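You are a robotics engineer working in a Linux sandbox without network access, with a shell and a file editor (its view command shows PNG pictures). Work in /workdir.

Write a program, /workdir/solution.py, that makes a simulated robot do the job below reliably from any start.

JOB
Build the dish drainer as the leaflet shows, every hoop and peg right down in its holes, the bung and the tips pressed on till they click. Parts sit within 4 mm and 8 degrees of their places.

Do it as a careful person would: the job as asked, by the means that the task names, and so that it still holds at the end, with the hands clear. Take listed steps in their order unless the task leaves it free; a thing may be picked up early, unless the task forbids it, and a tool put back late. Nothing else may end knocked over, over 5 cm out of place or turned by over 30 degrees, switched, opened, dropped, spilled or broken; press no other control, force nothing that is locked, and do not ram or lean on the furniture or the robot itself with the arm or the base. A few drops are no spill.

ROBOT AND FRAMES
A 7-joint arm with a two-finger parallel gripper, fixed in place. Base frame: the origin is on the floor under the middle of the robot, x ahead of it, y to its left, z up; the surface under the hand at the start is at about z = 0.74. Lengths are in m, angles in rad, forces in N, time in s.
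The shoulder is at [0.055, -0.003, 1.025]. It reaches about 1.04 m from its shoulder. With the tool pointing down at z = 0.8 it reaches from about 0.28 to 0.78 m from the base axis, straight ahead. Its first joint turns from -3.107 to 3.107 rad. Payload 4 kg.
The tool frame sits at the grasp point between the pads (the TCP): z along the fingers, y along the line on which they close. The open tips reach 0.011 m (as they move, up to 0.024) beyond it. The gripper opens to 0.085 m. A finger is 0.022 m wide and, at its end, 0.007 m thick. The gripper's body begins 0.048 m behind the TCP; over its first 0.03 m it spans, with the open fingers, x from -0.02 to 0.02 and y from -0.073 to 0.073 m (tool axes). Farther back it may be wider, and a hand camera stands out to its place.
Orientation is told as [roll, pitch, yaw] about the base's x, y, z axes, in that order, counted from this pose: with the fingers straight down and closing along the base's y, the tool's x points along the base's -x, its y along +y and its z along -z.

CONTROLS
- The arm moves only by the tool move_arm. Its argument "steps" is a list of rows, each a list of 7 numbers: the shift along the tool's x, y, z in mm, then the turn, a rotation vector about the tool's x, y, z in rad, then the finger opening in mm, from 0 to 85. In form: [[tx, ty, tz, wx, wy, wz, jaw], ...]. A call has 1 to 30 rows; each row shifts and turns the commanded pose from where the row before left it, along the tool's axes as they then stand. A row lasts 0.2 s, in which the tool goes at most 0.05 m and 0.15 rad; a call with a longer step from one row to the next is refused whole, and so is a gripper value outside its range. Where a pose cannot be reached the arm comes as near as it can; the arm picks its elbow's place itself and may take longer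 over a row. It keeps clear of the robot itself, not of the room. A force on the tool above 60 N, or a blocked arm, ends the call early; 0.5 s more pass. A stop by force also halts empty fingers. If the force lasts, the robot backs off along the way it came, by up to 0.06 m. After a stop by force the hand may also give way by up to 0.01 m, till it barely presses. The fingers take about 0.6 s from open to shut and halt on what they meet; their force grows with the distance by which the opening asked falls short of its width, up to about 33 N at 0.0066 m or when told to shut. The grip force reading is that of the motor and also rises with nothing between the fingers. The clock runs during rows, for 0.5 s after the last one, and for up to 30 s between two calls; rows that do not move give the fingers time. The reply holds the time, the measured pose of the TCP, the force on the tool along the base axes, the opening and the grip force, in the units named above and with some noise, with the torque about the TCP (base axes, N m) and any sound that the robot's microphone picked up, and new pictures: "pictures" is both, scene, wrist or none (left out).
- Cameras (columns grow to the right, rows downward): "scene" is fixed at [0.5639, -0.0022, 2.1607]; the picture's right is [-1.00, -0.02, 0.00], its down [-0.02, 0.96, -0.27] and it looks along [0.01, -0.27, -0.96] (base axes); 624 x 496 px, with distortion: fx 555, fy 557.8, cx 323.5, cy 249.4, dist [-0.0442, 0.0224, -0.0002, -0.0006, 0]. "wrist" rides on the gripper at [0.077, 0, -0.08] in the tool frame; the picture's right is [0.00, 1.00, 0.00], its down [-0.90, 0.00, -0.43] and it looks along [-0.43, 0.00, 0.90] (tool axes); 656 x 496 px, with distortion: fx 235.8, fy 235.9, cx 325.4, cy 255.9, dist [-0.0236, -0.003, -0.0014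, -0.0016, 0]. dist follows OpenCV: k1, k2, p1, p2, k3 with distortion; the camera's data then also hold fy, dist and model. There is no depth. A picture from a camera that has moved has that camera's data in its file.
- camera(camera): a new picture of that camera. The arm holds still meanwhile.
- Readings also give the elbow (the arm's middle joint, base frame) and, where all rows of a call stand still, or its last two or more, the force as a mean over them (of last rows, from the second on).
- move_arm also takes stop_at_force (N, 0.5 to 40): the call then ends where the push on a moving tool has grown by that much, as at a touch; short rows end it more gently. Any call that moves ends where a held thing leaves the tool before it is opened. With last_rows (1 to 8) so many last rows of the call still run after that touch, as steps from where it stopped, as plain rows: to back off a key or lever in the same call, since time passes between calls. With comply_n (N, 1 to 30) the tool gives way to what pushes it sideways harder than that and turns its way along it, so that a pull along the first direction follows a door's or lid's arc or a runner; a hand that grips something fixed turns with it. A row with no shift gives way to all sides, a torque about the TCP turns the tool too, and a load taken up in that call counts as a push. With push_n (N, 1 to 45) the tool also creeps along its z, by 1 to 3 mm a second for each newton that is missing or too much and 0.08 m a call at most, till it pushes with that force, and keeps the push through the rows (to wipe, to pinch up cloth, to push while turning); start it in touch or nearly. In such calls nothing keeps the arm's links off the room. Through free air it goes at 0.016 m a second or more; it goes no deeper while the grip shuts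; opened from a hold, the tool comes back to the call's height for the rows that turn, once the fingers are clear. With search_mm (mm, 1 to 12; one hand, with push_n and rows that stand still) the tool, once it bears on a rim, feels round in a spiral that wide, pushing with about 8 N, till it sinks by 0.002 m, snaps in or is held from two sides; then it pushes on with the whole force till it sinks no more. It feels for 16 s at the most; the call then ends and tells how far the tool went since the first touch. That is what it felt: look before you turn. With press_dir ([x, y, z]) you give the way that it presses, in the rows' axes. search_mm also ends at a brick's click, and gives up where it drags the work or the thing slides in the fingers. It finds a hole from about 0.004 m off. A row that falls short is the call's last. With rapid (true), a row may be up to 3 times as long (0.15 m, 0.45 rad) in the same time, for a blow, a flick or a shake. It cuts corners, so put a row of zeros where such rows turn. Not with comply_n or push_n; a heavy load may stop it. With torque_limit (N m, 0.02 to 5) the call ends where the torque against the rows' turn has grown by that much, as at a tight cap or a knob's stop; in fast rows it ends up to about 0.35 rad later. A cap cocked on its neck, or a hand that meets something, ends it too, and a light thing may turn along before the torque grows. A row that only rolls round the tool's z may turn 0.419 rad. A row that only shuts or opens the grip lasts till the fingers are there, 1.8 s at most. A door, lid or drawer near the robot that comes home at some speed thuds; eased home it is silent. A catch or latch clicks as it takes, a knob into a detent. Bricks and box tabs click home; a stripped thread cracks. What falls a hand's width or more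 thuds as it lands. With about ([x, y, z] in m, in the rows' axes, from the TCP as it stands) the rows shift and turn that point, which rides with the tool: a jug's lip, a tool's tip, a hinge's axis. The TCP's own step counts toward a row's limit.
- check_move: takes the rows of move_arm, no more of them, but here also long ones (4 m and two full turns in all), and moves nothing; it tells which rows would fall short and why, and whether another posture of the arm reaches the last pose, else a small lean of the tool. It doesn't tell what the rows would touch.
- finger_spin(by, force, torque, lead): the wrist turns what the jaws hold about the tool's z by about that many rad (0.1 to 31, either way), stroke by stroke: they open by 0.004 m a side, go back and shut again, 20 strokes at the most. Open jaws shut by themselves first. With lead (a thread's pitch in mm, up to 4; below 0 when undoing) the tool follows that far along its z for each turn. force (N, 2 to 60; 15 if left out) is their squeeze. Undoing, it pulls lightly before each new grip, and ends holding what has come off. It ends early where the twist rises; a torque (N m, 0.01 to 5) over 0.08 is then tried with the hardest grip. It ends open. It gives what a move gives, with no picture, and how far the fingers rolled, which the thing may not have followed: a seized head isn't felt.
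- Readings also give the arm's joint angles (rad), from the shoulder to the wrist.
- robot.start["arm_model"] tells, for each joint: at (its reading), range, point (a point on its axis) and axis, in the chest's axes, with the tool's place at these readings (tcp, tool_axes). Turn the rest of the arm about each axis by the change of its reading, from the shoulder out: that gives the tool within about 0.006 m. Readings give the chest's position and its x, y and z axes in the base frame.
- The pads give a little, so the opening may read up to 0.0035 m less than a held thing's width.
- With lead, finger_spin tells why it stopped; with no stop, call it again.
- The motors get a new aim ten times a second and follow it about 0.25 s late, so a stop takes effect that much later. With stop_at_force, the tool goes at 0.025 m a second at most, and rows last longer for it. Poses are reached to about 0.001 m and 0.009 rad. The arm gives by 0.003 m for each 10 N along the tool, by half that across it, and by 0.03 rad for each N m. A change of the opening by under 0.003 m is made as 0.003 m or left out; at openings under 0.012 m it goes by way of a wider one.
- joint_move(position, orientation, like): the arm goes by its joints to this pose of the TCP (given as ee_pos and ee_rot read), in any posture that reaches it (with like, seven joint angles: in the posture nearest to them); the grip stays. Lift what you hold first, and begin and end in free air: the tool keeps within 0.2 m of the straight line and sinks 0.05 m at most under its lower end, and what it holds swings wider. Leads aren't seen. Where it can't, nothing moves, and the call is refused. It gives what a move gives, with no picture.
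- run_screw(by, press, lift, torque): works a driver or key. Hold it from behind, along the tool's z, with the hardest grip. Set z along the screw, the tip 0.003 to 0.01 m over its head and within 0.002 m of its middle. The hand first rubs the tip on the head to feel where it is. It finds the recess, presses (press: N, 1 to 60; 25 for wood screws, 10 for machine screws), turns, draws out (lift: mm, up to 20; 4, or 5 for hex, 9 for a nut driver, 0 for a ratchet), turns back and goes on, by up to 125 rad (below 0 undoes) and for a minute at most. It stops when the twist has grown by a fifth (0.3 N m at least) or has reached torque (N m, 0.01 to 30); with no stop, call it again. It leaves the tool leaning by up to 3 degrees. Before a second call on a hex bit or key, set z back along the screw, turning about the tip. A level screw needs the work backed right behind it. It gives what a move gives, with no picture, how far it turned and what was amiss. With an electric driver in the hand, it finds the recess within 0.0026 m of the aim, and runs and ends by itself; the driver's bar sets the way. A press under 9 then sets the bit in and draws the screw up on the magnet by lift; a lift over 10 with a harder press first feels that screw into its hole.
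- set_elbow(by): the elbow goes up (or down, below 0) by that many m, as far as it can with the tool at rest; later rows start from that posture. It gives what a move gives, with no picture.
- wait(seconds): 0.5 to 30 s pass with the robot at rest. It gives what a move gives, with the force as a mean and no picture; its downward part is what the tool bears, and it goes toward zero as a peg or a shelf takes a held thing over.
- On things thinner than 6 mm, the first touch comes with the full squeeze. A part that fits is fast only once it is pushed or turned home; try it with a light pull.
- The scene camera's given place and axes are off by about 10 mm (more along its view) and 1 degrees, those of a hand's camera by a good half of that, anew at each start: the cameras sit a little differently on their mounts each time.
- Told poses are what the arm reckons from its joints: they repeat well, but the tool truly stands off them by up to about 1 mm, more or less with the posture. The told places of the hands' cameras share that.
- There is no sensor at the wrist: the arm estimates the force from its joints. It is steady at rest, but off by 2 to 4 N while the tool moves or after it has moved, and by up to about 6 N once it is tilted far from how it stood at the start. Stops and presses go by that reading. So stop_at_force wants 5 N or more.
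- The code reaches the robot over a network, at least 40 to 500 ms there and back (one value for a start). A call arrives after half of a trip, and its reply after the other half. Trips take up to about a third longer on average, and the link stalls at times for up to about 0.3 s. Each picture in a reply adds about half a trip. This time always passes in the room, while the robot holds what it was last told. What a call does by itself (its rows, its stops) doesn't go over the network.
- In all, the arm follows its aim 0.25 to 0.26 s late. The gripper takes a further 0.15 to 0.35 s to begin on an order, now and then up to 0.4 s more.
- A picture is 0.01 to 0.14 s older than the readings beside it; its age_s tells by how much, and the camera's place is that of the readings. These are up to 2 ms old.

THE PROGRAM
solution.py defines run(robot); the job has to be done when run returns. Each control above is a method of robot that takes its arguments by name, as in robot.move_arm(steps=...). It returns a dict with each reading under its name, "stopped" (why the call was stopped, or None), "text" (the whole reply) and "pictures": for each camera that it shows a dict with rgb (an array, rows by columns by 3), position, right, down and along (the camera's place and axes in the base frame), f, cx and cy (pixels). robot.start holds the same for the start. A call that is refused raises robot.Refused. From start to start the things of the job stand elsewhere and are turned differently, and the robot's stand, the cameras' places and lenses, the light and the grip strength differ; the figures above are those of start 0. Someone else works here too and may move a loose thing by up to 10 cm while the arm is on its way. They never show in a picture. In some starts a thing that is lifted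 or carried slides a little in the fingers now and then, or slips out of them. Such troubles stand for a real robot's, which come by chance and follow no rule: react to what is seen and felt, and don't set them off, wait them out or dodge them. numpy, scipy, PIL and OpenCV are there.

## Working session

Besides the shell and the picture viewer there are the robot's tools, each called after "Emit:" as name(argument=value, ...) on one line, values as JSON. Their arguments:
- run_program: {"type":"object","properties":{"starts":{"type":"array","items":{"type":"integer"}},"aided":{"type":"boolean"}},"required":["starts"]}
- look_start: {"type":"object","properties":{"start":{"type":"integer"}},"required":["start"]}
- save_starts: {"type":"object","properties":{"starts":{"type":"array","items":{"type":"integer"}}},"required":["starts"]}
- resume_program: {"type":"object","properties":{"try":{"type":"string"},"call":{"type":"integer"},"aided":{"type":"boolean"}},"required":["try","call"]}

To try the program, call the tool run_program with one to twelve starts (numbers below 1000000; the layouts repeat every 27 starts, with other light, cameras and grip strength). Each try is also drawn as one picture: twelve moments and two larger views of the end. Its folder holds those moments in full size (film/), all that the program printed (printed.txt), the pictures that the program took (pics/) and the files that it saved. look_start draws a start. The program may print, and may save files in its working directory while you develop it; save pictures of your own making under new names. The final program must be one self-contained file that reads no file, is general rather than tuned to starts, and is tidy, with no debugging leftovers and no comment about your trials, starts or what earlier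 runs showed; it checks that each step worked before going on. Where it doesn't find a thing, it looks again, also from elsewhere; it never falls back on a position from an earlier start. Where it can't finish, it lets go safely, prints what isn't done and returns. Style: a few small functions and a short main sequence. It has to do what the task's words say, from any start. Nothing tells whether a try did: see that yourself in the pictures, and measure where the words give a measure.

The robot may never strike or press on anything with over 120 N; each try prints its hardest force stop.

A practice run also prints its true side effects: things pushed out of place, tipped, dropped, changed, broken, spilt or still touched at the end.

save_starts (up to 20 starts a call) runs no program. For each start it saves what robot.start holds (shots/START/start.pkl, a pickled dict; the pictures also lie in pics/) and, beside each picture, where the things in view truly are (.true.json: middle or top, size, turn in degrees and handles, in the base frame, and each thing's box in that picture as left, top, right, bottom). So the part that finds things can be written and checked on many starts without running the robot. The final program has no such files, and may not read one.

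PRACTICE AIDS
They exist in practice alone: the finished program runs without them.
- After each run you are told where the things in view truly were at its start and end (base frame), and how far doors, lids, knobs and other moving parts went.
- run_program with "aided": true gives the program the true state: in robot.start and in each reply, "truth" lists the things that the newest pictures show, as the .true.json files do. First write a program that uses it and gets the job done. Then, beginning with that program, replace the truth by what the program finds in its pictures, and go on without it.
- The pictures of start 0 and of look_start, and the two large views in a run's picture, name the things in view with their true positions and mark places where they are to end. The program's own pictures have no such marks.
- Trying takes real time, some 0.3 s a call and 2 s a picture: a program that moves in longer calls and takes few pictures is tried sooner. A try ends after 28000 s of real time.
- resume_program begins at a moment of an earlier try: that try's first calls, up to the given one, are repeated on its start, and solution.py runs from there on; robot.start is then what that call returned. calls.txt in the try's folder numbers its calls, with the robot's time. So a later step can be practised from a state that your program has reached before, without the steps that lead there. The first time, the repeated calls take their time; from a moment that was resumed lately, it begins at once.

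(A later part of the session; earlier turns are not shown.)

```bash
cd /workdir; cat src/p3_camera.py src/p4_fit.py src/p5_hand.py
```

```text
# ---------------------------------------------------------------- pictures

class View:
    """A picture with its camera; `mount` corrects the camera's told pose and `white` its colours."""

    def __init__(self, picture, tool=None, opening=85, mount=np.eye(4), white=180):
        self.rgb = (picture['rgb'] / white).astype(np.float32)
        self.told = shift(*np.multiply(picture['position'], 1000) if tool is None else apply(tool, CAMERA_PLACE))
        self.told[:3, :3] = np.transpose([picture['right'], picture['down'], picture['along']])
        self.focal = np.array([picture['f'], picture.get('fy', picture['f'])])
        self.centre = np.array([picture['cx'], picture['cy']])
        self.dist = np.array(picture.get('dist', np.zeros(5)), float)
        self.tool, self.opening = tool, opening
        self.mount(mount)

    def mount(self, correction):
        self.pose = self.told @ correction
        self.inverse = inv(self.pose)

    def seen_from(self, tool):
        """The same camera with the hand at another pose."""
        other = copy.copy(self)
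        other.told, other.tool = tool @ inv(self.tool) @ self.pose, tool
        other.mount(np.eye(4))
        return other

    def project(self, points):
        local = apply(self.inverse, points)
        depth = np.maximum(local[..., 2], 1)
        x, y = np.clip(local[..., 0] / depth, -2, 2), np.clip(local[..., 1] / depth, -2, 2)
        k1, k2, p1, p2, k3 = self.dist
        r = x * x + y * y
        bulge = 1 + np.polyval([k3, k2, k1, 0], np.minimum(r, 3.5))
        bent = (x * bulge + 2 * p1 * x * y + p2 * (r + 2 * x * x), y * bulge + p1 * (r + 2 * y * y) + 2 * p2 * x * y)
        return np.stack(bent, -1) * self.focal + self.centre

    def on_level(self, pixels, height):
        """Where the rays through the pixels meet a level plane."""
        unit = ((np.asarray(pixels, float) - self.centre) / self.focal).reshape(-1, 1, 2)
        flat = cv2.undistortPoints(unit, np.eye(3), self.dist).reshape(-1, 2)
        rays = np.c_[flat, np.ones(len(flat))] @ self.pose[:3, :3].T
        return self.pose[:3, 3] + rays * (height - self.pose[2, 3]) / np.minimum(rays[:, 2:], -1e-3)


def sample(image, pixels):
    pixels = np.asarray(pixels, np.float32)
    return cv2.remap(image, pixels[..., 0], pixels[..., 1], cv2.INTER_LINEAR)


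def hole_points(tray):
    return apply(tray, HOLES * (1, 1, 0))


def spot_tray(view):
    """The tray's rough pose from the pattern of its holes, or None."""
    grey = cv2.GaussianBlur(view.rgb.mean(2), (0, 0), 0.7)
    ground = cv2.morphologyEx(grey, cv2.MORPH_CLOSE, np.ones((13, 13), np.uint8))
    _, _, stats, centres = cv2.connectedComponentsWithStats((grey < 0.82 * ground).astype(np.uint8))
    small = (stats[:, 4] >= 3) & (stats[:, 2:4].max(1) < 22) & (stats[:, 4] > 0.45 * stats[:, 2] * stats[:, 3])
    if small.sum() < 12:
        return None
    spots = view.on_level(centres[small], TRAY_HEIGHT)[:, :2] @ (1, 1j)
    model = HOLES[:, :2] @ (1, 1j)
    best = (11, None)
    for a, b in ((3, 8), (9, 14), (4, 13), (7, 18), (10, 17), (1, 16)):
        lengths = np.abs(spots[:, None] - spots) / abs(model[b] - model[a])
        for i, j in np.argwhere(np.abs(lengths - 1) < 0.05):
            placed = spots[i] + (model - model[a]) * (spots[j] - spots[i]) / (model[b] - model[a])
            hits = (np.abs(placed[:, None] - spots).min(1) < 3.5).sum()
            if hits > best[0]:
                best = (hits, placed)
    if best[1] is None:
        return None
    spin = np.angle(np.vdot(model - model.mean(), best[1] - best[1].mean()))
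    origin = best[1].mean() - model.mean() * np.exp(1j * spin)
    return pose((origin.real, origin.imag, TRAY_HEIGHT), (0, 0, spin))


def hole_centre(view, guess, diameter):
    """The middle of an empty hole near `guess`, or None where it is not in plain view."""
    grid = np.stack([*np.meshgrid(*[np.linspace(-1.2, 1.2, 61)] * 2), np.zeros((61, 61))], -1)
    radius, basis = norm(grid, axis=-1), grid + (0, 0, 1)
    for limit in (1.0, 0.85, 0.7, 0.7):
        patch = sample(view.rgb, view.project(guess + grid * diameter)).mean(2) + 0.01
        ring = (radius > limit) & (radius < limit + 0.2)
        shade = patch / np.maximum(basis @ np.linalg.lstsq(basis[ring], patch[ring], rcond=None)[0], 0.01)
        weight = np.clip((0.96 - shade) / 0.1, 0, 1) * (radius < limit)
        if weight.sum() < 150:
            return None
        guess = guess + diameter * np.tensordot(weight, grid, 2) / weight.sum()
    size = 2 * np.sqrt(weight.sum() / np.pi) * 0.04
    return guess if shade[ring].std() < 0.04 and 0.85 < size < 1.15 else None


def seen_holes(view, tray):
    """The numbers and the measured places of the holes in view."""
    found = [(i, hole_centre(view, point, HOLES[i, 2])) for i, point in enumerate(hole_points(tray))]
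    found = [(i, point) for i, point in found if point is not None]
    return [i for i, _ in found], np.array([point for _, point in found]).reshape(-1, 3)


def adjust(views, tray):
    """The camera's mount and the tray's pose that fit the holes seen from several sides, or None."""
    def unpack(x):
        """The unknowns: the mount, the tray and, for each view, how far the arm stood off its reading."""
        mount = pose(x[:3], x[3:6] / 200)
        for view, error in zip(views, x[10:].reshape(-1, 3)):
            view.mount(mount @ shift(*error))
        return mount, tray @ pose(x[6:9], (0, 0, x[9] / 200))

    def errors(x):
        holes = hole_points(unpack(x)[1])
        misses = [view.project(holes[numbers]) - pixels for view, numbers, pixels in sightings]
        return np.r_[np.concatenate(misses).ravel(), x[:10] / 40, x[8] / 2, x[10:] / 2]

    x = np.zeros(10 + 3 * len(views))
    for _ in range(4):
        found = [(view, *seen_holes(view, unpack(x)[1])) for view in views]
        sightings = [(view, numbers, view.project(points)) for view, numbers, points in found]
        x = least_squares(errors, x, loss='soft_l1', f_scale=0.5).x
    if sum(len(numbers) >= 6 for _, numbers, _ in sightings) < 4 or np.median(np.abs(errors(x))) > 0.6:
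        return None
    return unpack(x)

# ---------------------------------------------------------------- finding parts in pictures

def hidden(view, points, solids):
    """Which points lie outside the picture or behind the hand or a solid; a solid is (frame, boxes)."""
    pixels = view.project(points)
    unseen = ((pixels < 4) | (pixels > np.array(view.rgb.shape[1::-1]) - 5)).any(1)
    for frame, boxes in solids + [(view.tool, hand_boxes(view.opening)[:11])]:
        eye, ends = apply(inv(frame), view.pose[:3, 3]), apply(inv(frame), points)
        rays = ends - eye + 1e-9
        low, high = (boxes[:, 0, None] - eye) / rays, (boxes[:, 1, None] - eye) / rays
        enter, leave = np.minimum(low, high).max(-1), np.maximum(low, high).min(-1)
        unseen |= ((enter < leave) & (leave > 0) & (enter < 1 - 2 / norm(rays, axis=1))).any(0)
    return unseen


def outline(view, kind, placed, solids):
    """Visible points on a part's outline (in its own frame) and their outward normals in the picture."""
    points, normals, hulls = [], [], []
    for piece in kind.pieces:
        pixels = view.project(apply(placed, piece))
        ring = cv2.convexHull(pixels.astype(np.float32), returnPoints=False)[:, 0]
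        ring = np.r_[ring, ring[0]]
        sides = np.diff(pixels[ring], axis=0)
        lengths = norm(sides, axis=1) + 1e-9
        run, outward = np.r_[0, np.cumsum(lengths)], sides[:, ::-1] * (1, -1) / lengths[:, None]
        marks = np.arange(0.01, run[-1], max(2, run[-1] / 120))
        points.append(np.transpose([np.interp(marks, run, axis) for axis in piece[ring].T]))
        normals.append(outward[np.searchsorted(run, marks) - 1])
        hulls.append((outward, (outward * pixels[ring[:-1]]).sum(1)))
    points, normals = np.vstack(points), np.vstack(normals)
    beyond = view.project(apply(placed, points)) + normals
    covered = np.any([(beyond @ outward.T < offsets).all(1) for outward, offsets in hulls], axis=0)
    keep = ~covered & ~hidden(view, apply(placed, points), solids)
    return points[keep], normals[keep]


def nearest_edges(view, pixels, normals, paint, reach):
    """For each pixel, how far out along its normal the part's edge lies, and how clear it is (0 to 1)."""
    steps = np.arange(-reach - 2.5, reach + 2.51, 0.5)
    colours = sample(view.rgb, pixels[:, None] + steps[:, None] * normals[:, None])
    change = (colours[:, 3:-6] - colours[:, 6:-3]) / (colours.mean((1, 2))[:, None, None] + 0.1)
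    if paint:
        painted = paint[0](*colours.transpose(2, 0, 1))
        contrast = np.maximum(change @ paint[1], 0) * np.clip(2 * (painted[:, :-9] - painted[:, 9:]), 0, 1)
    else:
        contrast = norm(change, axis=-1) / 1.7
    steps = steps[:-9] + 2.25
    peak = (contrast * np.exp(-0.5 * (steps / reach) ** 2))[:, 1:-1].argmax(1) + 1
    before, top, after = (contrast[np.arange(len(peak)), peak + k] for k in (-1, 0, 1))
    nudge = np.clip(0.5 * (after - before) / np.maximum(2 * top - before - after, 1e-6), -1, 1)
    return steps[peak] + nudge * 0.5, np.clip(top / 0.08 - 0.3, 0, 1)


def fit(kind, prior, pivot, spread, views, solids, reaches=(6, 4, 2.5, 2), carried=False):
    """Fits a part's outline to the edges in the views. Returns its pose and the share of the outline found.

    The part may leave `prior` by about `spread` (three mm, three degrees) along the axes of `pivot`.
    If it is `carried`, these poses are in the tool's frame.
    """
    def placed(x, view=None):
        own = pivot @ pose(x[:3], rad(x[3:])) @ inv(pivot) @ prior
        return view.tool @ own if carried and view else own

    x, spread, support = np.zeros(6), np.array(spread, float), 0
    for reach in reaches:
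        normal, pull, found, total = np.diag(1 / spread ** 2), -x / spread ** 2, 0, 0
        for view in views:
            points, normals = outline(view, kind, placed(x, view), solids)
            if len(points) < 6:
                continue
            pixels = view.project(apply(placed(x, view), points))
            offsets, clear = nearest_edges(view, pixels, normals, kind.paint, reach)
            moved = [view.project(apply(placed(x + 0.1 * axis, view), points)) for axis in np.eye(6)]
            slopes = ((np.array(moved) - pixels) * normals).sum(-1) / 0.1
            weights = clear / (1 + (3 * offsets / reach) ** 2) * min(1, 25 / len(points)) / 0.4 ** 2
            normal, pull = normal + slopes * weights @ slopes.T, pull + slopes * weights @ offsets
            found, total = found + (clear * np.exp(-0.5 * (offsets / 0.8) ** 2)).sum(), total + len(points)
        x, support = x + np.linalg.solve(normal, pull), found / max(total, 25)
    return placed(x), support


def ground(tray, points):
    """The height of the table, the board or the tray under the points."""
    flat = apply(inv(tray), points)[..., None, :2]
    over = ((flat > FIXTURES[:3, 0, :2]) & (flat < FIXTURES[:3, 1, :2])).all(-1)
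    return tray[2, 3] + np.where(over, FIXTURES[:3, 1, 2], TABLE).max(-1)


def fit_resting(kind, prior, views, solids, reaches=(6, 4, 2.5, 2), freedom=8):
    """Fits a part that rests on something: it may shift and spin, and rock a little."""
    pivot = pose(apply(prior, kind.middle), (0, 0, np.arctan2(-prior[0, 1], prior[1, 1])))
    rock = 5 if kind is BUNG and lying(prior) else 1
    return fit(kind, prior, pivot, (freedom, freedom, 1.5, 1, rock, 2 * freedom), views, solids, reaches)


def mouth_seen(placed, views):
    """1 if a tip's dark hole shows where this pose has it, -1 if it does not, 0 if no view faces it."""
    rings = apply(placed, [lathe((radius, 0), (radius, 0)) for radius in (2, 7)])
    votes = []
    for view in views:
        ray = placed[:3, 3] - view.pose[:3, 3]
        if ray @ placed[:3, 2] > 0.5 * norm(ray):
            hole, rim = np.median(sample(view.rgb, view.project(rings))[..., 1], axis=1)
            votes.append(np.clip((0.85 - hole / (rim + 0.01)) / 0.12, -1, 1))
    return np.mean(votes or [0])


def identify(kind, point, views, tray, solids):
    """How a part lies near `point`: the best of all its resting poses, and the share of its outline found."""
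    def merit(guess):
        lowest = apply(guess[0], kind.points)[:, 2].min()
        return guess[1] - abs(lowest - floor) / 25 + (0.2 * mouth_seen(guess[0], views) if kind is TIP else 0)

    floor, guesses = ground(tray, point), []
    for rest in kind.rests:
        for spin in kind.headings(rest, 30):
            guess = shift(*point[:2], floor) @ turn(z=spin) @ rest
            guesses.append(fit_resting(kind, guess, views, solids, (12, 8, 5, 3), 15))
    guesses.sort(key=merit, reverse=True)
    return max((fit_resting(kind, guess, views, solids, (3, 2, 2, 2)) for guess, _ in guesses[:5]), key=merit)


def likely_places(kind, views, tray, solids):
    """Where the views agree on a patch of the part's colour and size, the likeliest first."""
    grid = apply(tray, np.stack(np.meshgrid(np.arange(-500, 580, 4), np.arange(-248, 260, 4), 0), -1)[:, :, 0])
    grid[..., 2] = ground(tray, grid) + kind.middle[2]
    painted = np.array([kind.paint[0](*sample(view.rgb, view.project(grid)).transpose(2, 0, 1)) for view in views])
    likely = (painted > 0.3).sum(0) >= min(2, len(views))
    shown = np.array([~hidden(view, grid[likely], solids) for view in views])
    score = np.zeros(likely.shape, np.float32)
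    score[likely] = (painted[:, likely] * shown).sum(0) / (shown.sum(0) + 0.3)
    radius = np.ptp(kind.points, axis=0).min() / 2 / 4
    score = cv2.GaussianBlur(score ** 2, (0, 0), 0.7 * radius)
    peaks = np.argwhere((score > 0.12) & (score == cv2.dilate(score, np.ones((int(3 * radius),) * 2))))
    return [grid[tuple(peak)] for peak in sorted(peaks, key=lambda peak: -score[tuple(peak)])]

# ---------------------------------------------------------------- the arm

SHOULDER = np.array([55, -3, 1025])
UPPER_ARM, FOREARM, WRIST = 421, 314, 310
NEAREST, FARTHEST = 285, 716


def wrist_offset(tool):
    return tool[:3, 3] - WRIST * tool[:3, 2] - SHOULDER


def wrist_joints(tool, roll=2.6):
    """The last two joint angles with the elbow up, or None out of comfortable reach."""
    offset = wrist_offset(tool)
    distance, out = norm(offset), norm(offset[:2])
    if not NEAREST <= distance <= FARTHEST or out < 150:
        return None
    dip = np.arccos((distance ** 2 + FOREARM ** 2 - UPPER_ARM ** 2) / (2 * distance * FOREARM))
    slope = np.arctan2(offset[2], out) - dip
    forearm = np.r_[offset[:2] / out * np.cos(slope), np.sin(slope)] @ tool[:3, :3]
    bend, twist = np.arccos(np.clip(forearm[2], -1, 1)), np.arctan2(-forearm[1], forearm[0])
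    return (bend, twist) if 0.25 < bend < 1.95 and abs(twist) < roll else None


def within_reach(tool):
    """The pose, moved level towards or away from the shoulder as far as the arm needs."""
    offset = wrist_offset(tool)
    low, high = np.sqrt(np.maximum(np.array([NEAREST + 2, FARTHEST - 2]) ** 2 - offset[2] ** 2, 160 ** 2))
    out = norm(offset[:2])
    return shift(*offset[:2] * (np.clip(out, low, high) / out - 1)) @ tool


def heading_and_tilt(tool):
    """Splits an attitude into a turn about the upright and a tilt (a level rotation vector)."""
    axis = np.cross((0, 0, -1), tool[:3, 2])
    tilt = axis / max(norm(axis), 1e-9) * rad(lean(tool @ TOOL_DOWN))
    return rotvec(pose(rotvec=-tilt) @ tool @ TOOL_DOWN)[2], tilt


def glide(start, goal, step=30, long_way=False):
    """Poses in a straight line from start to goal, each within one row of the last."""
    (h0, t0), (h1, t1) = heading_and_tilt(start), heading_and_tilt(goal)
    spin = (h1 - h0 + np.pi) % (2 * np.pi) - np.pi
    spin -= long_way * np.sign(spin) * 2 * np.pi
    line = goal[:3, 3] - start[:3, 3]
    count = int(max(norm(line) / step, (abs(spin) + norm(t1 - t0)) / 0.13)) + 1
    return [pose(start[:3, 3] + s * line, t0 + s * (t1 - t0)) @ pose(rotvec=(0, 0, h0 + s * spin)) @ TOOL_DOWN
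            for s in np.arange(1, count + 1) / count]


class Hand:
    """The arm and gripper. `aim` follows the commanded pose, `pose` is the measured one."""

    def __init__(self, robot):
        self.robot, self.jaw, self.mount, self.white, self.heard = robot, 85, np.eye(4), 180, ''
        self.read(robot.start)
        self.aim, self.view = self.pose, View(robot.start['pictures']['wrist'], self.pose)

    def read(self, reply):
        self.reply, self.width = reply, reply['gripper_width'] * 1000
        self.heard += reply.get('heard', '')
        attitude = Rotation.from_euler('xyz', reply['ee_rot']).as_rotvec()
        self.pose = pose(np.multiply(reply['ee_pos'], 1000), attitude) @ TOOL_DOWN

    def follow(self, poses, jaws=None, **options):
        """Goes through the poses; returns why the arm stopped early, or None."""
        jaws = jaws or [self.jaw] * len(poses)
        self.jaw = jaws[-1]
        for first in range(0, len(poses), 30):
            chain = [self.aim] + poses[first:first + 30]
            steps = [inv(a) @ b for a, b in zip(chain, chain[1:])]
            rows = [[*map(float, step[:3, 3]), *map(float, rotvec(step)), float(jaw)]
                    for step, jaw in zip(steps, jaws[first:])]
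            self.read(self.robot.move_arm(steps=rows, **options))
            self.track(chain[-1])
            if self.reply['stopped']:
                return self.reply['stopped']
        return None

    def track(self, asked):
        """Estimates the commanded pose, round which the arm hunts a little."""
        miss = inv(asked) @ self.pose
        gain = 1 if norm(miss[:3, 3]) > 1.3 else 0.2
        self.aim = asked @ pose(miss[:3, 3] * gain, rotvec(miss) * gain)

    def move(self, goal, step=30, **options):
        return self.follow(glide(self.aim, goal, step), **options)

    def press(self, force, **options):
        """Pushes straight down with that force, then eases off."""
        down = (-self.aim[2, :3]).tolist()
        self.follow([self.aim] * 10, push_n=force, press_dir=down, **options)
        self.follow([self.aim] * 7, push_n=1, press_dir=down)

    def open_to(self, opening):
        self.jaw = min(opening, 85)
        self.follow([self.aim])

    def look(self):
        self.read(self.robot.wait(seconds=0.5))
        picture = self.robot.camera(camera='wrist')['pictures']['wrist']
        self.view = View(picture, self.pose, self.width, self.mount, self.white)
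        return self.view

    def unwind(self):
        """Rolls the last joint to the middle of its range."""
        roll = self.reply['joint angles'][6]
        self.follow([self.aim @ pose(rotvec=(0, 0, angle)) for angle in between(0, roll, 0.13)])

    def raise_elbow(self):
        if abs(self.reply['joint angles'][2]) > 0.6:
            self.read(self.robot.set_elbow(by=0.15))
            self.track(self.aim)
```

```bash
cd /workdir; cat src/p6_plan.py src/p7_bench.py
```

```text
# ---------------------------------------------------------------- planning

def top_edges(low, high):
    ring = [(low[0], low[1]), (high[0], low[1]), (high[0], high[1]), (low[0], high[1]), (low[0], low[1])]
    return np.vstack([between((*a, high[2]), (*b, high[2]), 4) for a, b in zip(ring, ring[1:])])


EDGES = np.vstack([top_edges(*box) for box in FIXTURES[2:-1]] + [apply(LEAFLET[0], block(*LEAFLET[1][0], 14))])
STAND_OFF, MARGIN, UNFIT = 32, 12, -999


class Room:
    """Everything that the hand and the part `moved` have to keep clear of."""

    def __init__(self, tray, parts, moved=None):
        self.to_tray = inv(tray)
        others = [part.points() for part in parts if part is not moved and part.pose is not None]
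        points = np.vstack([apply(tray, EDGES)] + others)
        self.points = points[np.unique(np.round(points / 2), axis=0, return_index=True)[1]]
        self.solids = FIXTURES.copy()
        if any(part.kind is CUP and part.pose is None for part in parts):
            self.solids[0, 1, 2] = BOARD + CUP.points[:, 2].max()

    def gap(self, frame, boxes):
        """The clearance of boxes given in `frame`."""
        local = apply(inv(frame), self.points)
        near = ((local > boxes[:, 0].min(0) - 15) & (local < boxes[:, 1].max(0) + 15)).all(1)
        tips = apply(self.to_tray @ frame, corners(boxes).reshape(-1, 3))
        return min(box_gap(boxes, local[near]), box_gap(self.solids, tips), 15)

    def access(self, tool, opening, lift):
        """The hand's clearance at a pose, backing off from it and lifting from it."""
        way = [tool @ shift(z=1), tool @ shift(z=-12), tool @ shift(z=-STAND_OFF), shift(z=lift) @ tool]
        if any(wrist_joints(step) is None for step in way):
            return UNFIT
        boxes, least = hand_boxes(opening), 15
        for step in way:
            least = min(least, self.gap(step, boxes))
            if least < 0:
                break
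        return least

    def route(self, start, goal, openings, held=None):
        """The lowest clear way: the poses up, and those across and down.

        The jaws change from the first opening to the second on top. `held` is a part's kind and its pose in the tool.
        """
        first, second = map(hand_boxes, openings)
        both = np.vstack([first, second])

        def gap(tools, boxes):
            for tool in tools:
                yield min(self.gap(tool, boxes), self.gap(tool @ held[1], held[0].boxes) if held else 15)

        def clear(tools, boxes, end=None):
            need = min([MARGIN, *gap([end] if end is not None else [], boxes)]) - 1
            return all(found >= need for found in gap(tools, boxes))

        for height, long_way in itertools.product(np.arange(min(start[2, 3], goal[2, 3]), 1120, 15), (False, True)):
            up, over = (within_reach(shift(z=max(0, height - end[2, 3])) @ end) for end in (start, goal))
            across = [up] + [within_reach(step) for step in glide(up, over, long_way=long_way)] + [over]
            if (all(wrist_joints(step, 2.8) for step in across) and clear(across, both)
                    and clear(glide(start, up, 12), first, start) and clear(glide(over, goal, 12), second, goal)):
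                return glide(start, up), across + [over] * 3 * (abs(openings[0] - openings[1]) > 3) + glide(over, goal)
        raise Trouble('there is no clear way')


def strain(tool):
    """How awkward a pose is for the arm."""
    stretch = max(0, norm(wrist_offset(tool)) - 685)
    return (180 - lean(tool)) / 25 + abs(wrist_joints(tool)[1]) / 3 + stretch / 25


class Station:
    """A place where a part rests. `onward` scores the way from there to its seat."""

    def __init__(self, room, kind, placed):
        self.room, self.kind, self.onward, self.rated = room, kind, 0, {}
        self.likes = [placed @ spin for spin in kind.spins]

    def rate(self, grip):
        """How well a grip suits: (score, the part's pose, the opening round it)."""
        if grip not in self.rated:
            tools = [(like, like @ grip.tool) for like in self.likes]
            ways = [(strain(tool), like, tool) for like, tool in tools
                    if tool[2, 2] < -0.53 and not (lying(like) and abs(tool[2, 1]) > 0.2) and wrist_joints(tool)]
            best = (UNFIT, None, None)
            for (effort, like, tool), slack in itertools.product(sorted(ways, key=lambda way: way[0]), (14, 8)):
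                opening = min(grip.width + slack, 85)
                if best[0] < 3 + slack / 10 - effort:
                    gap = self.room.access(tool, opening, max(45, self.kind.entry + 12))
                    score = min(gap, 1 + gap / 2, 3) + slack / 10 - effort
                    best = (score, like, opening) if gap > 0.3 and score > best[0] else best
            self.rated[grip] = best
        return self.rated[grip]

    def best_carry(self, goals):
        """The best way from here to one of the goals: (score, grip, goal)."""
        best = (UNFIT / 2, None, None)
        for grip in self.kind.grips:
            goal = max(goals, key=lambda goal: goal.rate(grip)[0] + goal.onward)
            score = goal.rate(grip)[0] + goal.onward - grip.cost
            if score + 4.4 > best[0] and score + self.rate(grip)[0] > best[0]:
                best = (score + self.rate(grip)[0], grip, goal)
        return best


# ---------------------------------------------------------------- looking round

SURVEYS = [[(300, -130), (30, -160), (270, 50), (470, -110)], [(-250, -160), (-300, 40), (0, 20), (470, 100)]]


class Bench:
    """The hand, the tray and the parts as they were last seen."""

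    def __init__(self, robot):
        self.hand, self.tray, self.parts = Hand(robot), None, leaflet_steps()

    def room(self, moved=None):
        return Room(self.tray, self.parts, moved)

    def solids(self, sought=None):
        """What can hide the part `sought`."""
        return ([(self.tray, FIXTURES[2:]), (self.tray @ LEAFLET[0], LEAFLET[1])]
                + [(part.pose, part.kind.boxes) for part in self.parts if part is not sought and part.pose is not None])

    def travel(self, goal, part=None, held=None, opening=None):
        """Takes the hand, and the part that it holds at the pose `held`, to the goal by a clear way."""
        hand = self.hand
        hand.raise_elbow()
        openings = (hand.width, opening or hand.width)
        rise, rest = self.room(part).route(hand.aim, goal, openings, part and (part.kind, held))
        stopped = hand.follow(rise + rest, [hand.jaw] * len(rise) + [opening or hand.jaw] * len(rest))
        if stopped or norm(hand.pose[:3, 3] - goal[:3, 3]) > 5:
            raise Trouble(stopped or 'the arm fell short')

    def viewpoints(self, points, count, distances, sought=None, pitches=(-20, 0, 20)):
        """Clear poses of the hand that show the points from well separated sides."""
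        room, solids, camera = self.room(), self.solids(sought), copy.copy(self.hand.view)
        camera.opening = 85
        eye, target, options, chosen = inv(camera.tool) @ camera.pose, points.mean(0), [], []
        for heading, pitch, distance in itertools.product(range(0, 360, 30), pitches, distances):
            attitude = turn(z=heading) @ TOOL_DOWN @ turn(y=pitch)
            tool = within_reach(shift(*target - apply(attitude @ eye, (0, 0, distance))) @ attitude)
            if wrist_joints(tool) and room.gap(tool, hand_boxes(85)) > MARGIN:
                shown = 1 - hidden(camera.seen_from(tool), points, solids).mean()
                ray = target - apply(tool, eye[:3, 3])
                options.append((3 * shown - norm(ray) / 250 - strain(tool) / 4, ray / norm(ray), tool))
        if not options:
            raise Trouble('there is no place to look from')
        for _ in range(count):
            chosen.append(max(options, key=lambda option: option[0] + min(
                [1.5 * norm(option[1] - other[1]) for other in chosen], default=0)))
        tools = sorted((tool for _, _, tool in chosen), key=lambda tool: wrist_joints(tool)[1])
        return tools if self.hand.reply['joint angles'][6] < 0 else tools[::-1]

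    def look_from(self, tools):
        views = []
        for tool in tools:
            self.travel(tool, opening=85)
            views.append(self.hand.look())
        return views

    def glimpses(self):
        """The first pictures, then more from a sweep high over the table."""
        hand = self.hand
        yield hand.view
        yield View(hand.robot.start['pictures']['scene'])
        for azimuth in (-45, -70, -20, 10, 40):
            hand.move(turn(z=azimuth) @ shift(460, 0, 1040) @ turn(z=180) @ TOOL_DOWN)
            yield hand.look()

    def find_tray(self):
        """Measures the tray's pose, and on it the camera's mount and its white."""
        self.hand.unwind()
        for view in self.glimpses():
            self.tray = spot_tray(view)
            if self.tray is None:
                continue
            self.place_racked()
            views = self.look_from(self.viewpoints(hole_points(self.tray), 7, (210, 260), pitches=(-25, -5, 15)))
            found = adjust(views, next((tray for tray in map(spot_tray, views) if tray is not None), self.tray))
            if found:
                self.hand.mount, self.tray = found
                plain = apply(self.tray, block((-150, -60, 0), (40, 0, 0), 10))[None]
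                self.hand.white *= np.median([sample(view.rgb, view.project(plain))[0] for view in views], (0, 1))
                self.place_racked()
                return
        raise Trouble('the tray is not to be seen')

    def place_racked(self):
        for part in self.parts:
            if part.rack is not None:
                part.pose = self.tray @ part.rack

    def survey(self):
        """Finds out roughly where the loose parts are."""
        loose = [part for part in self.parts if part.rack is None and not part.done]
        views = []
        for targets in SURVEYS:
            for x, y in targets:
                patch = apply(self.tray, block((x - 70, y - 60, 0), (x + 70, y + 60, 0), 20))
                views += self.look_from(self.viewpoints(patch, 1, (280,), pitches=(-20, -10)))
            for part in loose:
                part.pose = None
            for part in sorted(loose, key=lambda part: -part.kind.middle[2]):
                self.spot(part, views, 0.25)
            if all(part.pose is not None for part in loose):
                return

    def spot(self, part, views, least, near=None):
        """Takes the likeliest match in the views for the part's pose, if `least` of its outline is found."""
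        solids = self.solids(part)
        places = likely_places(part.kind, views, self.tray, solids)
        if near is not None:
            places.sort(key=lambda place: norm(place - near))
        for place in places[:3]:
            placed, support = identify(part.kind, place, views, self.tray, solids)
            if support > least:
                part.pose = placed
                return True
        return False

    def locate(self, part):
        """Measures a loose part's pose from close by, searching anew if it is not where it was."""
        for _ in range(3):
            if part.pose is not None:
                size = 2 * part.kind.middle[2]
                views = self.look_from(self.viewpoints(part.points()[::7], 3, (115 + size, 150 + size, 200 + size), part))
                if self.spot(part, views, 0.5, apply(part.pose, part.kind.middle)):
                    return views
            self.survey()
        raise Trouble('it is not to be seen')
```

```bash
cd /workdir; cat src/p8_handle.py src/dev_base.py src/dev_run.py src/build.py; cat dev_cfg.txt src/dev_cfg.txt 2>/dev/null
```

```text
# ---------------------------------------------------------------- handling

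FREE_SPOTS = [(x, -170) for x in range(-180, 400, 60)] + [(-60, -30), (20, -30)]


def seat_of(bench, part):
    """Where the part belongs: upright, under the mouth of its base as that was last seen."""
    if part.base is None:
        return bench.tray @ part.seat
    mouth = part.base.pose @ part.seat @ shift(z=part.kind.entry)
    return pose(mouth[:3, 3] - (0, 0, part.kind.entry), (0, 0, np.arctan2(mouth[1, 0], mouth[0, 0])))


def resting_places(bench, part):
    """Poses in which the part could be set down well clear of all else."""
    kind, room, places = part.kind, bench.room(part), []
    reach = norm(kind.points - kind.middle, axis=1).max() + 15
    for x, y in FREE_SPOTS:
        spot = bench.tray @ shift(x, y)
        spot[2, 3] = ground(bench.tray, spot[:3, 3])
        if box_gap(np.array([[(-reach, -reach, 1), (reach, reach, 99)]]), apply(inv(spot), room.points)) > 0:
            places += [spot @ turn(z=spin) @ rest for rest in kind.rests[:2] for spin in kind.headings(rest, 45)]
    return places


def plan(bench, part):
    """The first carry of the shortest way to the seat: (grip, its start, its goal, whether that is the seat)."""
    room = bench.room(part)
    here, seat = Station(room, part.kind, part.pose), Station(room, part.kind, seat_of(bench, part))
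    goals, stages = [seat], [Station(room, part.kind, place) for place in resting_places(bench, part)]
    while goals:
        _, grip, goal = here.best_carry(goals)
        if grip:
            return grip, here, goal, goal is seat
        for stage in stages:
            stage.onward = stage.best_carry(goals)[0]
        goals = sorted((stage for stage in stages if stage.onward > UNFIT / 2), key=lambda stage: -stage.onward)[:12]
        stages = [stage for stage in stages if stage not in goals]
    raise Trouble('there is no way to grip it')


def refit(bench, part, view, spread=(2, 2, 0.3, 0.5, 0.5, 1)):
    """Corrects a resting part's pose from one picture; returns the share of its outline found."""
    pivot = shift(*apply(part.pose, part.kind.middle))
    part.pose, support = fit(part.kind, part.pose, pivot, spread, [view], bench.solids(part), (5, 3, 2, 2))
    return support


def seat_error(bench, part, view):
    """How far the seat lies from where it was thought to be, as seen from the present posture."""
    if part.base is not None:
        before = seat_of(bench, part)
        refit(bench, part.base, view)
        return seat_of(bench, part) @ inv(before)
    numbers, points = seen_holes(view, bench.tray)
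    misses = points - hole_points(bench.tray)[numbers]
    weights = np.exp(-(norm(points - seat_of(bench, part)[:3, 3], axis=1) / 80) ** 2)
    return shift(*weights @ misses / (weights.sum() + 0.2))


class Carry:
    """A part on its way, from the grip to the release. `held` is its pose in the tool's frame."""

    def __init__(self, bench, part, grip):
        self.bench, self.hand, self.part, self.grip, self.held = bench, bench.hand, part, grip, None

    def take(self, opening):
        """Grips the part and lifts it clear."""
        hand, part, grip = self.hand, self.part, self.grip
        self.bench.travel(part.pose @ grip.tool @ shift(z=-STAND_OFF), opening=opening)
        if refit(self.bench, part, hand.look()) < 0.25:
            raise Trouble('it is no longer there')
        tool = part.pose @ grip.tool
        hand.move(tool @ shift(z=-STAND_OFF))
        if hand.move(tool, 4, stop_at_force=9):
            raise Trouble('the fingers met something')
        x, _, z = (inv(hand.pose) @ tool)[:3, 3]
        hand.open_to(0)
        if not -5 < hand.width - grip.width < 3:
            raise Trouble('the fingers missed it')
        self.held = shift(x, 0, z) @ inv(grip.tool)
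        if hand.move(shift(z=25 if part.rack is None else 50) @ hand.aim, 4, stop_at_force=15):
            raise Trouble('it did not come up')

    def bring(self, placed):
        """Carries the part to that pose and measures how it sits in the hand; returns the picture."""
        self.bench.travel(placed @ inv(self.held), self.part, self.held)
        view = self.hand.look()
        fits = [fit(self.part.kind, self.held, shift(*self.grip.spot), spread, [view], self.bench.solids(self.part),
                    reaches, carried=True)
                for spread, reaches in (((0.5, 0.3, 0.3, 1, 1, 0.5), (4, 3, 2, 2)), ((4, 0.3, 4, 2, 8, 0.5), (12, 8, 5, 3, 2, 2)))]
        self.held, support = fits[1] if fits[1][1] > fits[0][1] + 0.12 else fits[0]
        if support < 0.2:
            raise Trouble('it does not sit right in the hand')
        return view

    def beside(self, placed):
        """A clear pose next to `placed`, in which the part does not hide its seat."""
        room, tool = self.bench.room(self.part), placed @ inv(self.held)
        for side in (22, -22):
            aside = shift(*side * tool[:3, 1] * (1, 1, 0)) @ tool
            if wrist_joints(aside) and min(room.gap(aside, hand_boxes(self.hand.width)),
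                                           room.gap(aside @ self.held, self.part.kind.boxes)) > 4:
                return aside @ self.held
        return placed

    def height(self, goal):
        return (self.hand.pose @ self.held)[2, 3] - goal[2, 3]

    def put_in(self, goal):
        """Lowers the part into its seat and presses it home, looking again if it does not go."""
        hand, kind = self.hand, self.part.kind
        hover = shift(z=kind.entry + 9)
        for _ in range(3):
            view = self.bring(self.beside(hover @ goal))
            aimed = seat_error(self.bench, self.part, view) @ goal
            goal = aimed if self.part.base else goal
            hand.heard = ''
            hand.move(hover @ aimed @ inv(self.held), 10)
            hand.move(shift(z=-8) @ aimed @ inv(self.held), 3, stop_at_force=8)
            log('touch', desc(inv(goal) @ hand.pose @ self.held, np.eye(4)))
            if self.height(goal) > 0.7 * kind.entry:
                hand.press(12, search_mm=3)
                log('searched', desc(inv(goal) @ hand.pose @ self.held, np.eye(4)))
            hand.press(22 if kind.click else 10)
            log('pressed', desc(inv(goal) @ hand.pose @ self.held, np.eye(4)))
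            if 'snap' in hand.heard if kind.click else self.height(goal) < 4:
                return self.release(goal)
            hand.move(shift(z=kind.entry + 9 - self.height(goal)) @ hand.aim, 4, stop_at_force=15)
        raise Trouble('it does not go in')

    def set_down(self, goal):
        self.bring(shift(z=12) @ goal)
        self.hand.move(shift(z=4) @ goal @ inv(self.held))
        self.hand.move(shift(z=-4) @ goal @ inv(self.held), 1, stop_at_force=5)
        self.release(self.hand.pose @ self.held)

    def release(self, placed):
        self.part.pose, self.held = placed, None
        self.hand.open_to(max(self.hand.width, self.grip.width) + 8)
        self.hand.move(self.hand.aim @ shift(z=-STAND_OFF), 8)


def assemble(bench, part):
    for _ in range(4):
        if part.rack is None:
            bench.locate(part)
        grip, opening, goal, seats = plan(bench, part)
        carry = Carry(bench, part, grip)
        carry.take(opening)
        (carry.put_in if seats else carry.set_down)(goal)
        if seats:
            seat = part.pose
            support = refit(bench, part, bench.hand.look(), (2, 2, 1, 2, 2, 2))
            log('placed', desc(inv(seat) @ part.pose, np.eye(4)), support)
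            part.pose, part.done = seat, True
            return
import pickle, time
np.set_printoptions(precision=1, suppress=True, linewidth=200)
LOG = open('log.txt', 'w')
STATE = {'n': 0, 'calls': 0, 'bench': None}
def log(*a):
    print(f"[{STATE['calls']}]", *a, file=LOG, flush=True)
def desc(T, tray=None):
    if T is None: return 'None'
    tray = STATE['bench'].tray if tray is None else tray
    L = inv(tray) @ T if tray is not None else T
    return f"{np.round(L[:3,3],1)} lean {lean(L):.1f} dir {np.degrees(np.arctan2(L[1,2],L[0,2])):.0f} spin {np.degrees(np.arctan2(-L[0,1],L[1,1])):.1f}"
class Spy:
    def __init__(s, r): s.r = r; s.start = r.start; s.Refused = r.Refused
    def __getattr__(s, name):
        f = getattr(s.r, name)
        def call(**kw):
            out = f(**kw); STATE['calls'] += 1; STATE['last'] = out
            if name == 'camera': STATE['truth'] = out.get('truth')
            if name not in ('camera', 'wait') or 'heard' in out:
                known = ('time_s','ee_pos','ee_rot','ft_force','wrist_torque','gripper_width','grip_force','joint angles','elbow','chest ','joints allow','mean force')
                lines = [l for l in out['text'].split('\n') if not l.startswith(known)]
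                b = STATE['bench']; p = np.multiply(out['ee_pos'], 1000)
                if b is not None and b.tray is not None: p = apply(inv(b.tray), p)
                log('  ', name, len(kw.get('steps', [])), {k: v for k, v in kw.items() if k not in ('steps', 'press_dir')} or '', 't', out['time_s'], p, 'F', out['ft_force'], 'w', round(out['gripper_width']*1000, 1), 'j', np.round(out['joint angles'], 1), lines or '')
            return out
        return call
_look = Hand.look
def look(self):
    v = _look(self); STATE['n'] += 1; v.n = STATE['n']; b = STATE['bench']
    d = dict(v.__dict__); d['rgb'] = np.round(v.rgb * self.white).astype(np.uint8); d['white'] = self.white; d['mountc'] = self.mount
    d['tray'] = b.tray; d['parts'] = [(p.kind.name, p.pose, p.done) for p in b.parts]; d['truth'] = STATE['last'].get('truth')
    d['rgb'] = cv2.imencode('.png', d['rgb'])[1]
    pickle.dump(d, open(f"v{v.n:03d}.pkl", 'wb')); log('   look', v.n)
    return v
Hand.look = look
_identify = identify
def identify(kind, point, views, tray, solids):
    t = time.time(); out = _identify(kind, point, views, tray, solids)
    log('identify', kind.name, apply(inv(tray), point), [v.n for v in views], '->', desc(out[0]), round(out[1], 2), f'{time.time()-t:.1f}s'); return out
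_init = Bench.__init__
def init(self, robot):
    STATE['bench'] = self; _init(self, Spy(robot))
Bench.__init__ = init
def dump(name='state'):
    b = STATE['bench']
    pickle.dump(dict(tray=b.tray, mount=b.hand.mount, white=b.hand.white, parts=[(p.pose, p.done) for p in b.parts], calls=STATE['calls']), open(name + '.pkl', 'wb'))

_fit = fit
DEPTH = [0]
def fit(kind, prior, pivot, spread, views, solids, reaches=(6, 4, 2.5, 2), carried=False):
    out = _fit(kind, prior, pivot, spread, views, solids, reaches, carried)
    if not DEPTH[0]:
        d = inv(pivot) @ out[0] @ inv(prior) @ pivot
        log('fit', kind.name, 'carried' if carried else desc(out[0]), [v.n for v in views], 'moved', d[:3, 3], np.degrees(rotvec(d)), 'support', round(out[1], 2))
        pickle.dump(dict(kind=kind.name, prior=prior, pivot=pivot, spread=spread, carried=carried, out=out, views=[v.n for v in views]), open(f"f{views[-1].n:03d}_{kind.name.replace(' ', '')}{'_c%d' % spread[0] if carried else ''}.pkl", 'wb'))
    return out
_identify2 = identify
def identify(*a):
    DEPTH[0] += 1
    try: return _identify2(*a)
    finally: DEPTH[0] -= 1
_plan = plan
def plan(bench, part):
    t = time.time(); out = _plan(bench, part); g = out[0]
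    log('PLAN', part.kind.name, 'seat' if out[3] else 'stage', 'opening', out[1], 'spot', np.array(g.spot), 'pick', desc(part.pose @ g.tool @ TOOL_DOWN), '| put', desc(out[2] @ g.tool @ TOOL_DOWN), f'{time.time()-t:.1f}s')
    return out
def logtruth(name=None):
    b = STATE['bench']; tr = b.hand.view.__dict__.get('truth')
    for t in STATE.get('truth') or []:
        if name is None or name in t['name']: log('   truth', t['name'], apply(inv(b.tray), np.multiply(t['centre'], 1000)), 'yaw', t.get('yaw'), 'tilt', t.get('tilt'), t.get('foot_top_z'))
import traceback, glob
RESUME = None
SKIP = []
exec(open('/workdir/src/dev_cfg.txt').read())
def run(robot):
    if RESUME and robot.start['time_s'] > 0:
        robot.start['pictures'] = robot.camera(camera='wrist')['pictures']
        b = Bench(robot)
        st = pickle.load(open(glob.glob(f'/workdir/runs/{RESUME[0]:03d}_*')[0] + f'/s{RESUME[1]:02d}.pkl', 'rb'))
        b.tray, b.hand.mount, b.hand.white, b.hand.jaw = st['tray'], st['mount'], st['white'], round(b.hand.width)
        b.hand.view.mount(st['mount'])
        STATE['calls'] = st['calls'] + 1
        for p, (T, d) in zip(b.parts, st['parts']): p.pose, p.done = T, d
    else:
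        b = Bench(robot)
        b.find_tray(); log('tray', desc(b.tray, np.eye(4)), 'mount', b.hand.mount[:3,3], np.degrees(rotvec(b.hand.mount)), b.hand.white)
        b.survey()
    for i, p in enumerate(b.parts):
        if p.done or i in SKIP: continue
        dump(f's{i:02d}'); log('=== PART', i, p.kind.name)
        try: assemble(b, p)
        except Exception as e:
            log('TROUBLE', e, traceback.format_exc()); print('trouble', i, p.kind.name, e); b.hand.look(); break
        logtruth(p.kind.name.split()[-1])
    dump()
import sys,glob
code=''.join(open(f).read() for f in sorted(glob.glob('/workdir/src/p[0-9]*.py')))
if __name__=='__main__':
    extra=''.join(open('/workdir/src/'+f).read() for f in sys.argv[1:])
    open('/workdir/solution.py','w').write(code.rstrip('\n')+'\n'+('\n\n'+extra if extra else ''))
RESUME=None
```

```bash
cd /workdir; cat tmp/lib.py tmp/t26.py tmp/t28.py tmp/lg.sh tmp/ev.sh tmp/ed.py tmp/ov.py; cat tmp/o1.txt; ls runs; ls shots
```

```text
import sys,pickle,time,glob
sys.path.insert(0,'/workdir/src')
import build
exec(build.code)
np.set_printoptions(precision=2,suppress=True,linewidth=160)
def oldview(run,f,mount=np.eye(4),white=180):
    d=pickle.load(open(f'/workdir/runs/{run}/{f}.pkl','rb'))
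    T=shift(*d['p']*1000);T[:3,:3]=d['R']
    return View(d['pic'],T,d['last']['gripper_width']*1000,mount,white)
def overlay(view,kind,T,solids=[],size=300,pad=12):
    pts,nr=outline(view,kind,T,solids); px=view.project(apply(T,kind.points))
    lo,hi=px.min(0)-pad,px.max(0)+pad; c=(lo+hi)/2; s=size/(hi-lo).max()
    M=np.array([[s,0,size/2-s*c[0]],[0,s,size/2-s*c[1]]])
    im=cv2.warpAffine(view.rgb,M,(size,size),flags=cv2.INTER_CUBIC)
    im=(255*np.clip(im*0.75,0,1)**0.75).astype(np.uint8)[...,::-1].copy()
    for q in view.project(apply(T,pts)): cv2.circle(im,tuple(np.round(M@np.r_[q,1]).astype(int).tolist()),1,(0,0,255),-1)
    return im
def sheet(ims,cols,name='/workdir/tmp/a.png'):
    ims=list(ims)
    while len(ims)%cols: ims.append(ims[0]*0)
    cv2.imwrite(name,np.vstack([np.hstack(ims[i:i+cols]) for i in range(0,len(ims),cols)]))
def label(im,t):
    cv2.putText(im,t,(3,14),0,0.45,(0,255,255),1); return im
def desc(T,tray=np.eye(4)):
    L=inv(tray)@T; return f"{np.round(L[:3,3],1)} lean {lean(L):.1f} dir {np.degrees(np.arctan2(L[1,2],L[0,2])):.0f} spin {np.degrees(np.arctan2(-L[0,1],L[1,1])):.1f}"

def rundir(run):
    r,_,st=str(run).partition('.')
    return glob.glob(f'/workdir/runs/{int(r):03d}_start{st or "*"}')[0]
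def load(run,n):
    d=pickle.load(open(f'{rundir(run)}/v{n:03d}.pkl','rb'))
    v=View.__new__(View); v.__dict__.update(d); v.raw=cv2.imdecode(d['rgb'],1); v.rgb=(v.raw/d['white']).astype(np.float32)
    if int(float(run))<=13:
        v.told=v.told.copy(); v.told[:3,3]=apply(v.tool,CAMERA_PLACE); v.mount(v.mountc)
    return v
def state(run): return pickle.load(open(f'{rundir(run)}/state.pkl','rb'))
def bench_of(v):
    b=Bench.__new__(Bench); b.tray=v.tray; b.parts=leaflet_steps()
    for p,(n,T,d) in zip(b.parts,v.parts): p.pose,p.done=T,d
    return b
def truth(v):
    out=[]
    for t in (v.truth or []):
        out.append((t['name'],apply(inv(v.tray),np.multiply(t['centre'],1000)),t.get('yaw'),t.get('tilt'),t['size']))
    return out
from lib import *
import sys
def show(b,p):
    t=time.time(); steps=[]
    for _ in range(4):
        try: g,here,goal,seats=plan(b,p)
        except Trouble as e: steps.append('FAIL'); break
        s0,T0,o0=here.rate(g); s1,T1,o1=goal.rate(g)
        L=inv(b.tray)@T1
        steps.append(f"[{g.spot[0]:.0f},{finger_reach(g.width)-g.spot[2]:.0f} w{g.width} {180-lean(T0@g.tool):.0f}/{180-lean(T1@g.tool):.0f} s{s0:.1f}/{s1:.1f}"+('' if seats else f" ->{L[0,3]:.0f},{L[1,3]:.0f} l{lean(L):.0f}")+']')
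        p.pose=T1
        if seats: break
    return ' '.join(steps)+f' {time.time()-t:.0f}s'
for run in sys.argv[1:]:
    st=state(run); b=Bench.__new__(Bench); b.tray=st['tray']; b.parts=leaflet_steps()
    if run.startswith('17'): st=pickle.load(open(rundir(run)+'/s00.pkl','rb'))
    for p,(T,d) in zip(b.parts,st['parts']): p.pose=T
    print('--',run,b.tray[:2,3].round())
    for i,p in enumerate(b.parts):
        L=inv(b.tray)@p.pose; d=f"{L[0,3]:.0f},{L[1,3]:.0f} l{lean(L):.0f}"
        r=show(b,p)
        if p.rack is None and (lean(L)>20 or p.kind is CUP) or 'FAIL' in r or '->' in r: print('  ',i,p.kind.name,d,r)
        p.pose=seat_of(b,p)
from lib import *
import sys
run,i=sys.argv[1],int(sys.argv[2])
st=state(run); b=Bench.__new__(Bench); b.tray=st['tray']; b.parts=leaflet_steps()
for p,(T,d) in zip(b.parts,st['parts']): p.pose=T
for p in b.parts[:i]: p.pose=seat_of(b,p)
p=b.parts[i]; room=b.room(p); print(desc(p.pose,b.tray))
def g2(g): return f"({np.degrees(np.arctan2(-g.tool[0,2],-g.tool[2,2])):.0f},{g.spot[0]:.0f},{finger_reach(g.width)-g.spot[2]:.0f},w{g.width})"
for name,T in (('here',p.pose),('seat',seat_of(b,p))):
    s=Station(room,p.kind,T); ok={}
    for g in p.kind.grips:
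        if s.rate(g)[0]>-99: ok.setdefault((round(np.degrees(np.arctan2(-g.tool[0,2],-g.tool[2,2]))),g.width),[]).append(round(s.rate(g)[0]-g.cost,1))
    print(name,{k:(len(v),float(max(v))) for k,v in sorted(ok.items())})
print([tuple(np.round((inv(b.tray)@T@shift(*p.kind.middle))[:2,3]).tolist()) for T in resting_places(b,p) if lean(T)<5])
#!/bin/bash
# lg.sh RUN [FROM_PART] [TO_PART] : short log
r=${1%%.*}; s='*'; [[ $1 == *.* ]] && s=${1##*.}
f=$(ls -d /workdir/runs/$(printf %03d $r)_start$s)/log.txt
sed -n "/PART ${2:-0} /,/PART ${3:-99} /p" $f | grep -v '   look ' | grep -vE '(move_arm [0-9]+|set_elbow 0 .*)  ?t .*\] $' | sed -e "s/the force on the tool changed by as much as was asked; the commanded pose now lies on the row's line, as far along as the tool got/FORCE/" -e "s/ j \[[^]]*\]//" -e "s/'stop_at_force'/saf/" | cut -c1-${W:-260}
#!/bin/bash
# events of a run
bash /workdir/tmp/lg.sh $1 ${2:-0} ${3:-99} | awk '/=== PART/{printf "\n%s %s %s:", $4,$5,$6; next} /PLAN/{printf " <%s>", ($4=="hoop")?$5:$4; next} / touch /{sub(/.*touch /,""); sub(/ lean.*/,""); printf " t%s",$0; next} / searched /{sub(/.*searched /,""); sub(/ lean.*/,""); printf " SEARCH%s",$0; next} / pressed /{sub(/.*pressed /,""); sub(/ lean.*/,""); printf " p%s",$0; next} / placed /{sub(/.*placed /,""); n=$NF; sub(/ dir.*/,""); printf " =%s %.2f",$0,n; next} /heard/{match($0,/heard: [^]]*/); printf " (%s)", substr($0,RSTART+7,RLENGTH-8)} /TROUBLE/{printf " %s",$0} /stopped/&&!/FORCE/&&!/search_mm/{match($0,/stopped.*/); printf " !!%s", substr($0,RSTART,110)}' | sed -e 's/  */ /g' -e 's/\[ /[/g' -e 's/ \]/]/g'; echo
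def sub(f,a,b):
    s=open('/workdir/src/'+f).read(); assert s.count(a)==1,(f,s.count(a),a); open('/workdir/src/'+f,'w').write(s.replace(a,b))
from lib import *
import os
KINDS={k.name:k for k in (BUNG,CUP,DIVIDER,TALL_HOOP,PLATE_HOOP,PEG,TIP)}
def fits(run,ns=None,name=None):
    out=[]
    for f in sorted(glob.glob(rundir(run)+'/f[0-9]*.pkl')):
        n=int(os.path.basename(f)[1:4])
        if ns and n not in ns: continue
        d=pickle.load(open(f,'rb'))
        if name and name not in d['kind']: continue
        d['n']=n; out.append(d)
    return out
def solids_of(v,kind,T):
    b=bench_of(v); c=[p for p in b.parts if p.kind is kind and p.pose is not None]
    p=min(c,key=lambda p:norm(p.pose[:3,3]-T[:3,3])) if c else None
    return b.solids(p)
if __name__=='__main__':
    run=sys.argv[1]; ns=None; name=None
    for a in sys.argv[2:]:
        if a[0].isdigit(): ns=(ns or [])+(list(range(int(a.split('-')[0]),int(a.split('-')[-1])+1)))
        else: name=a
    ims=[]
    for d in fits(run,ns,name):
        v=load(run,d['n']); k=KINDS[d['kind']]; T=d['out'][0]
        if d['carried']: T=v.tool@T
        sol=[s for s in solids_of(v,k,T)] if not d['carried'] else [(v.tray,FIXTURES[2:])]
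        ims.append(label(overlay(v,k,T,sol,size=380,pad=25),f"{d['n']} {d['kind']} {d['out'][1]:.2f}"))
    sheet(ims[:25],min(5,len(ims)))
002_start1
004_start3
005_start3
006_start10
006_start15
006_start4
007_start22
008_start3
009_start4
010_start4
011_start7
012_start7
013_start0
013_start10
013_start13
013_start15
013_start17
013_start19
013_start2
013_start22
013_start23
013_start24
013_start25
013_start5
014_start7
015_start7
016_start0
016_start1
016_start3
016_start6
016_start7
016_start8
017_start0
017_start1
017_start3
017_start8
0
1
10
11
12
13
14
15
16
17
18
19
2
20
21
22
23
24
25
26
3
4
5
6
7
8
9
```

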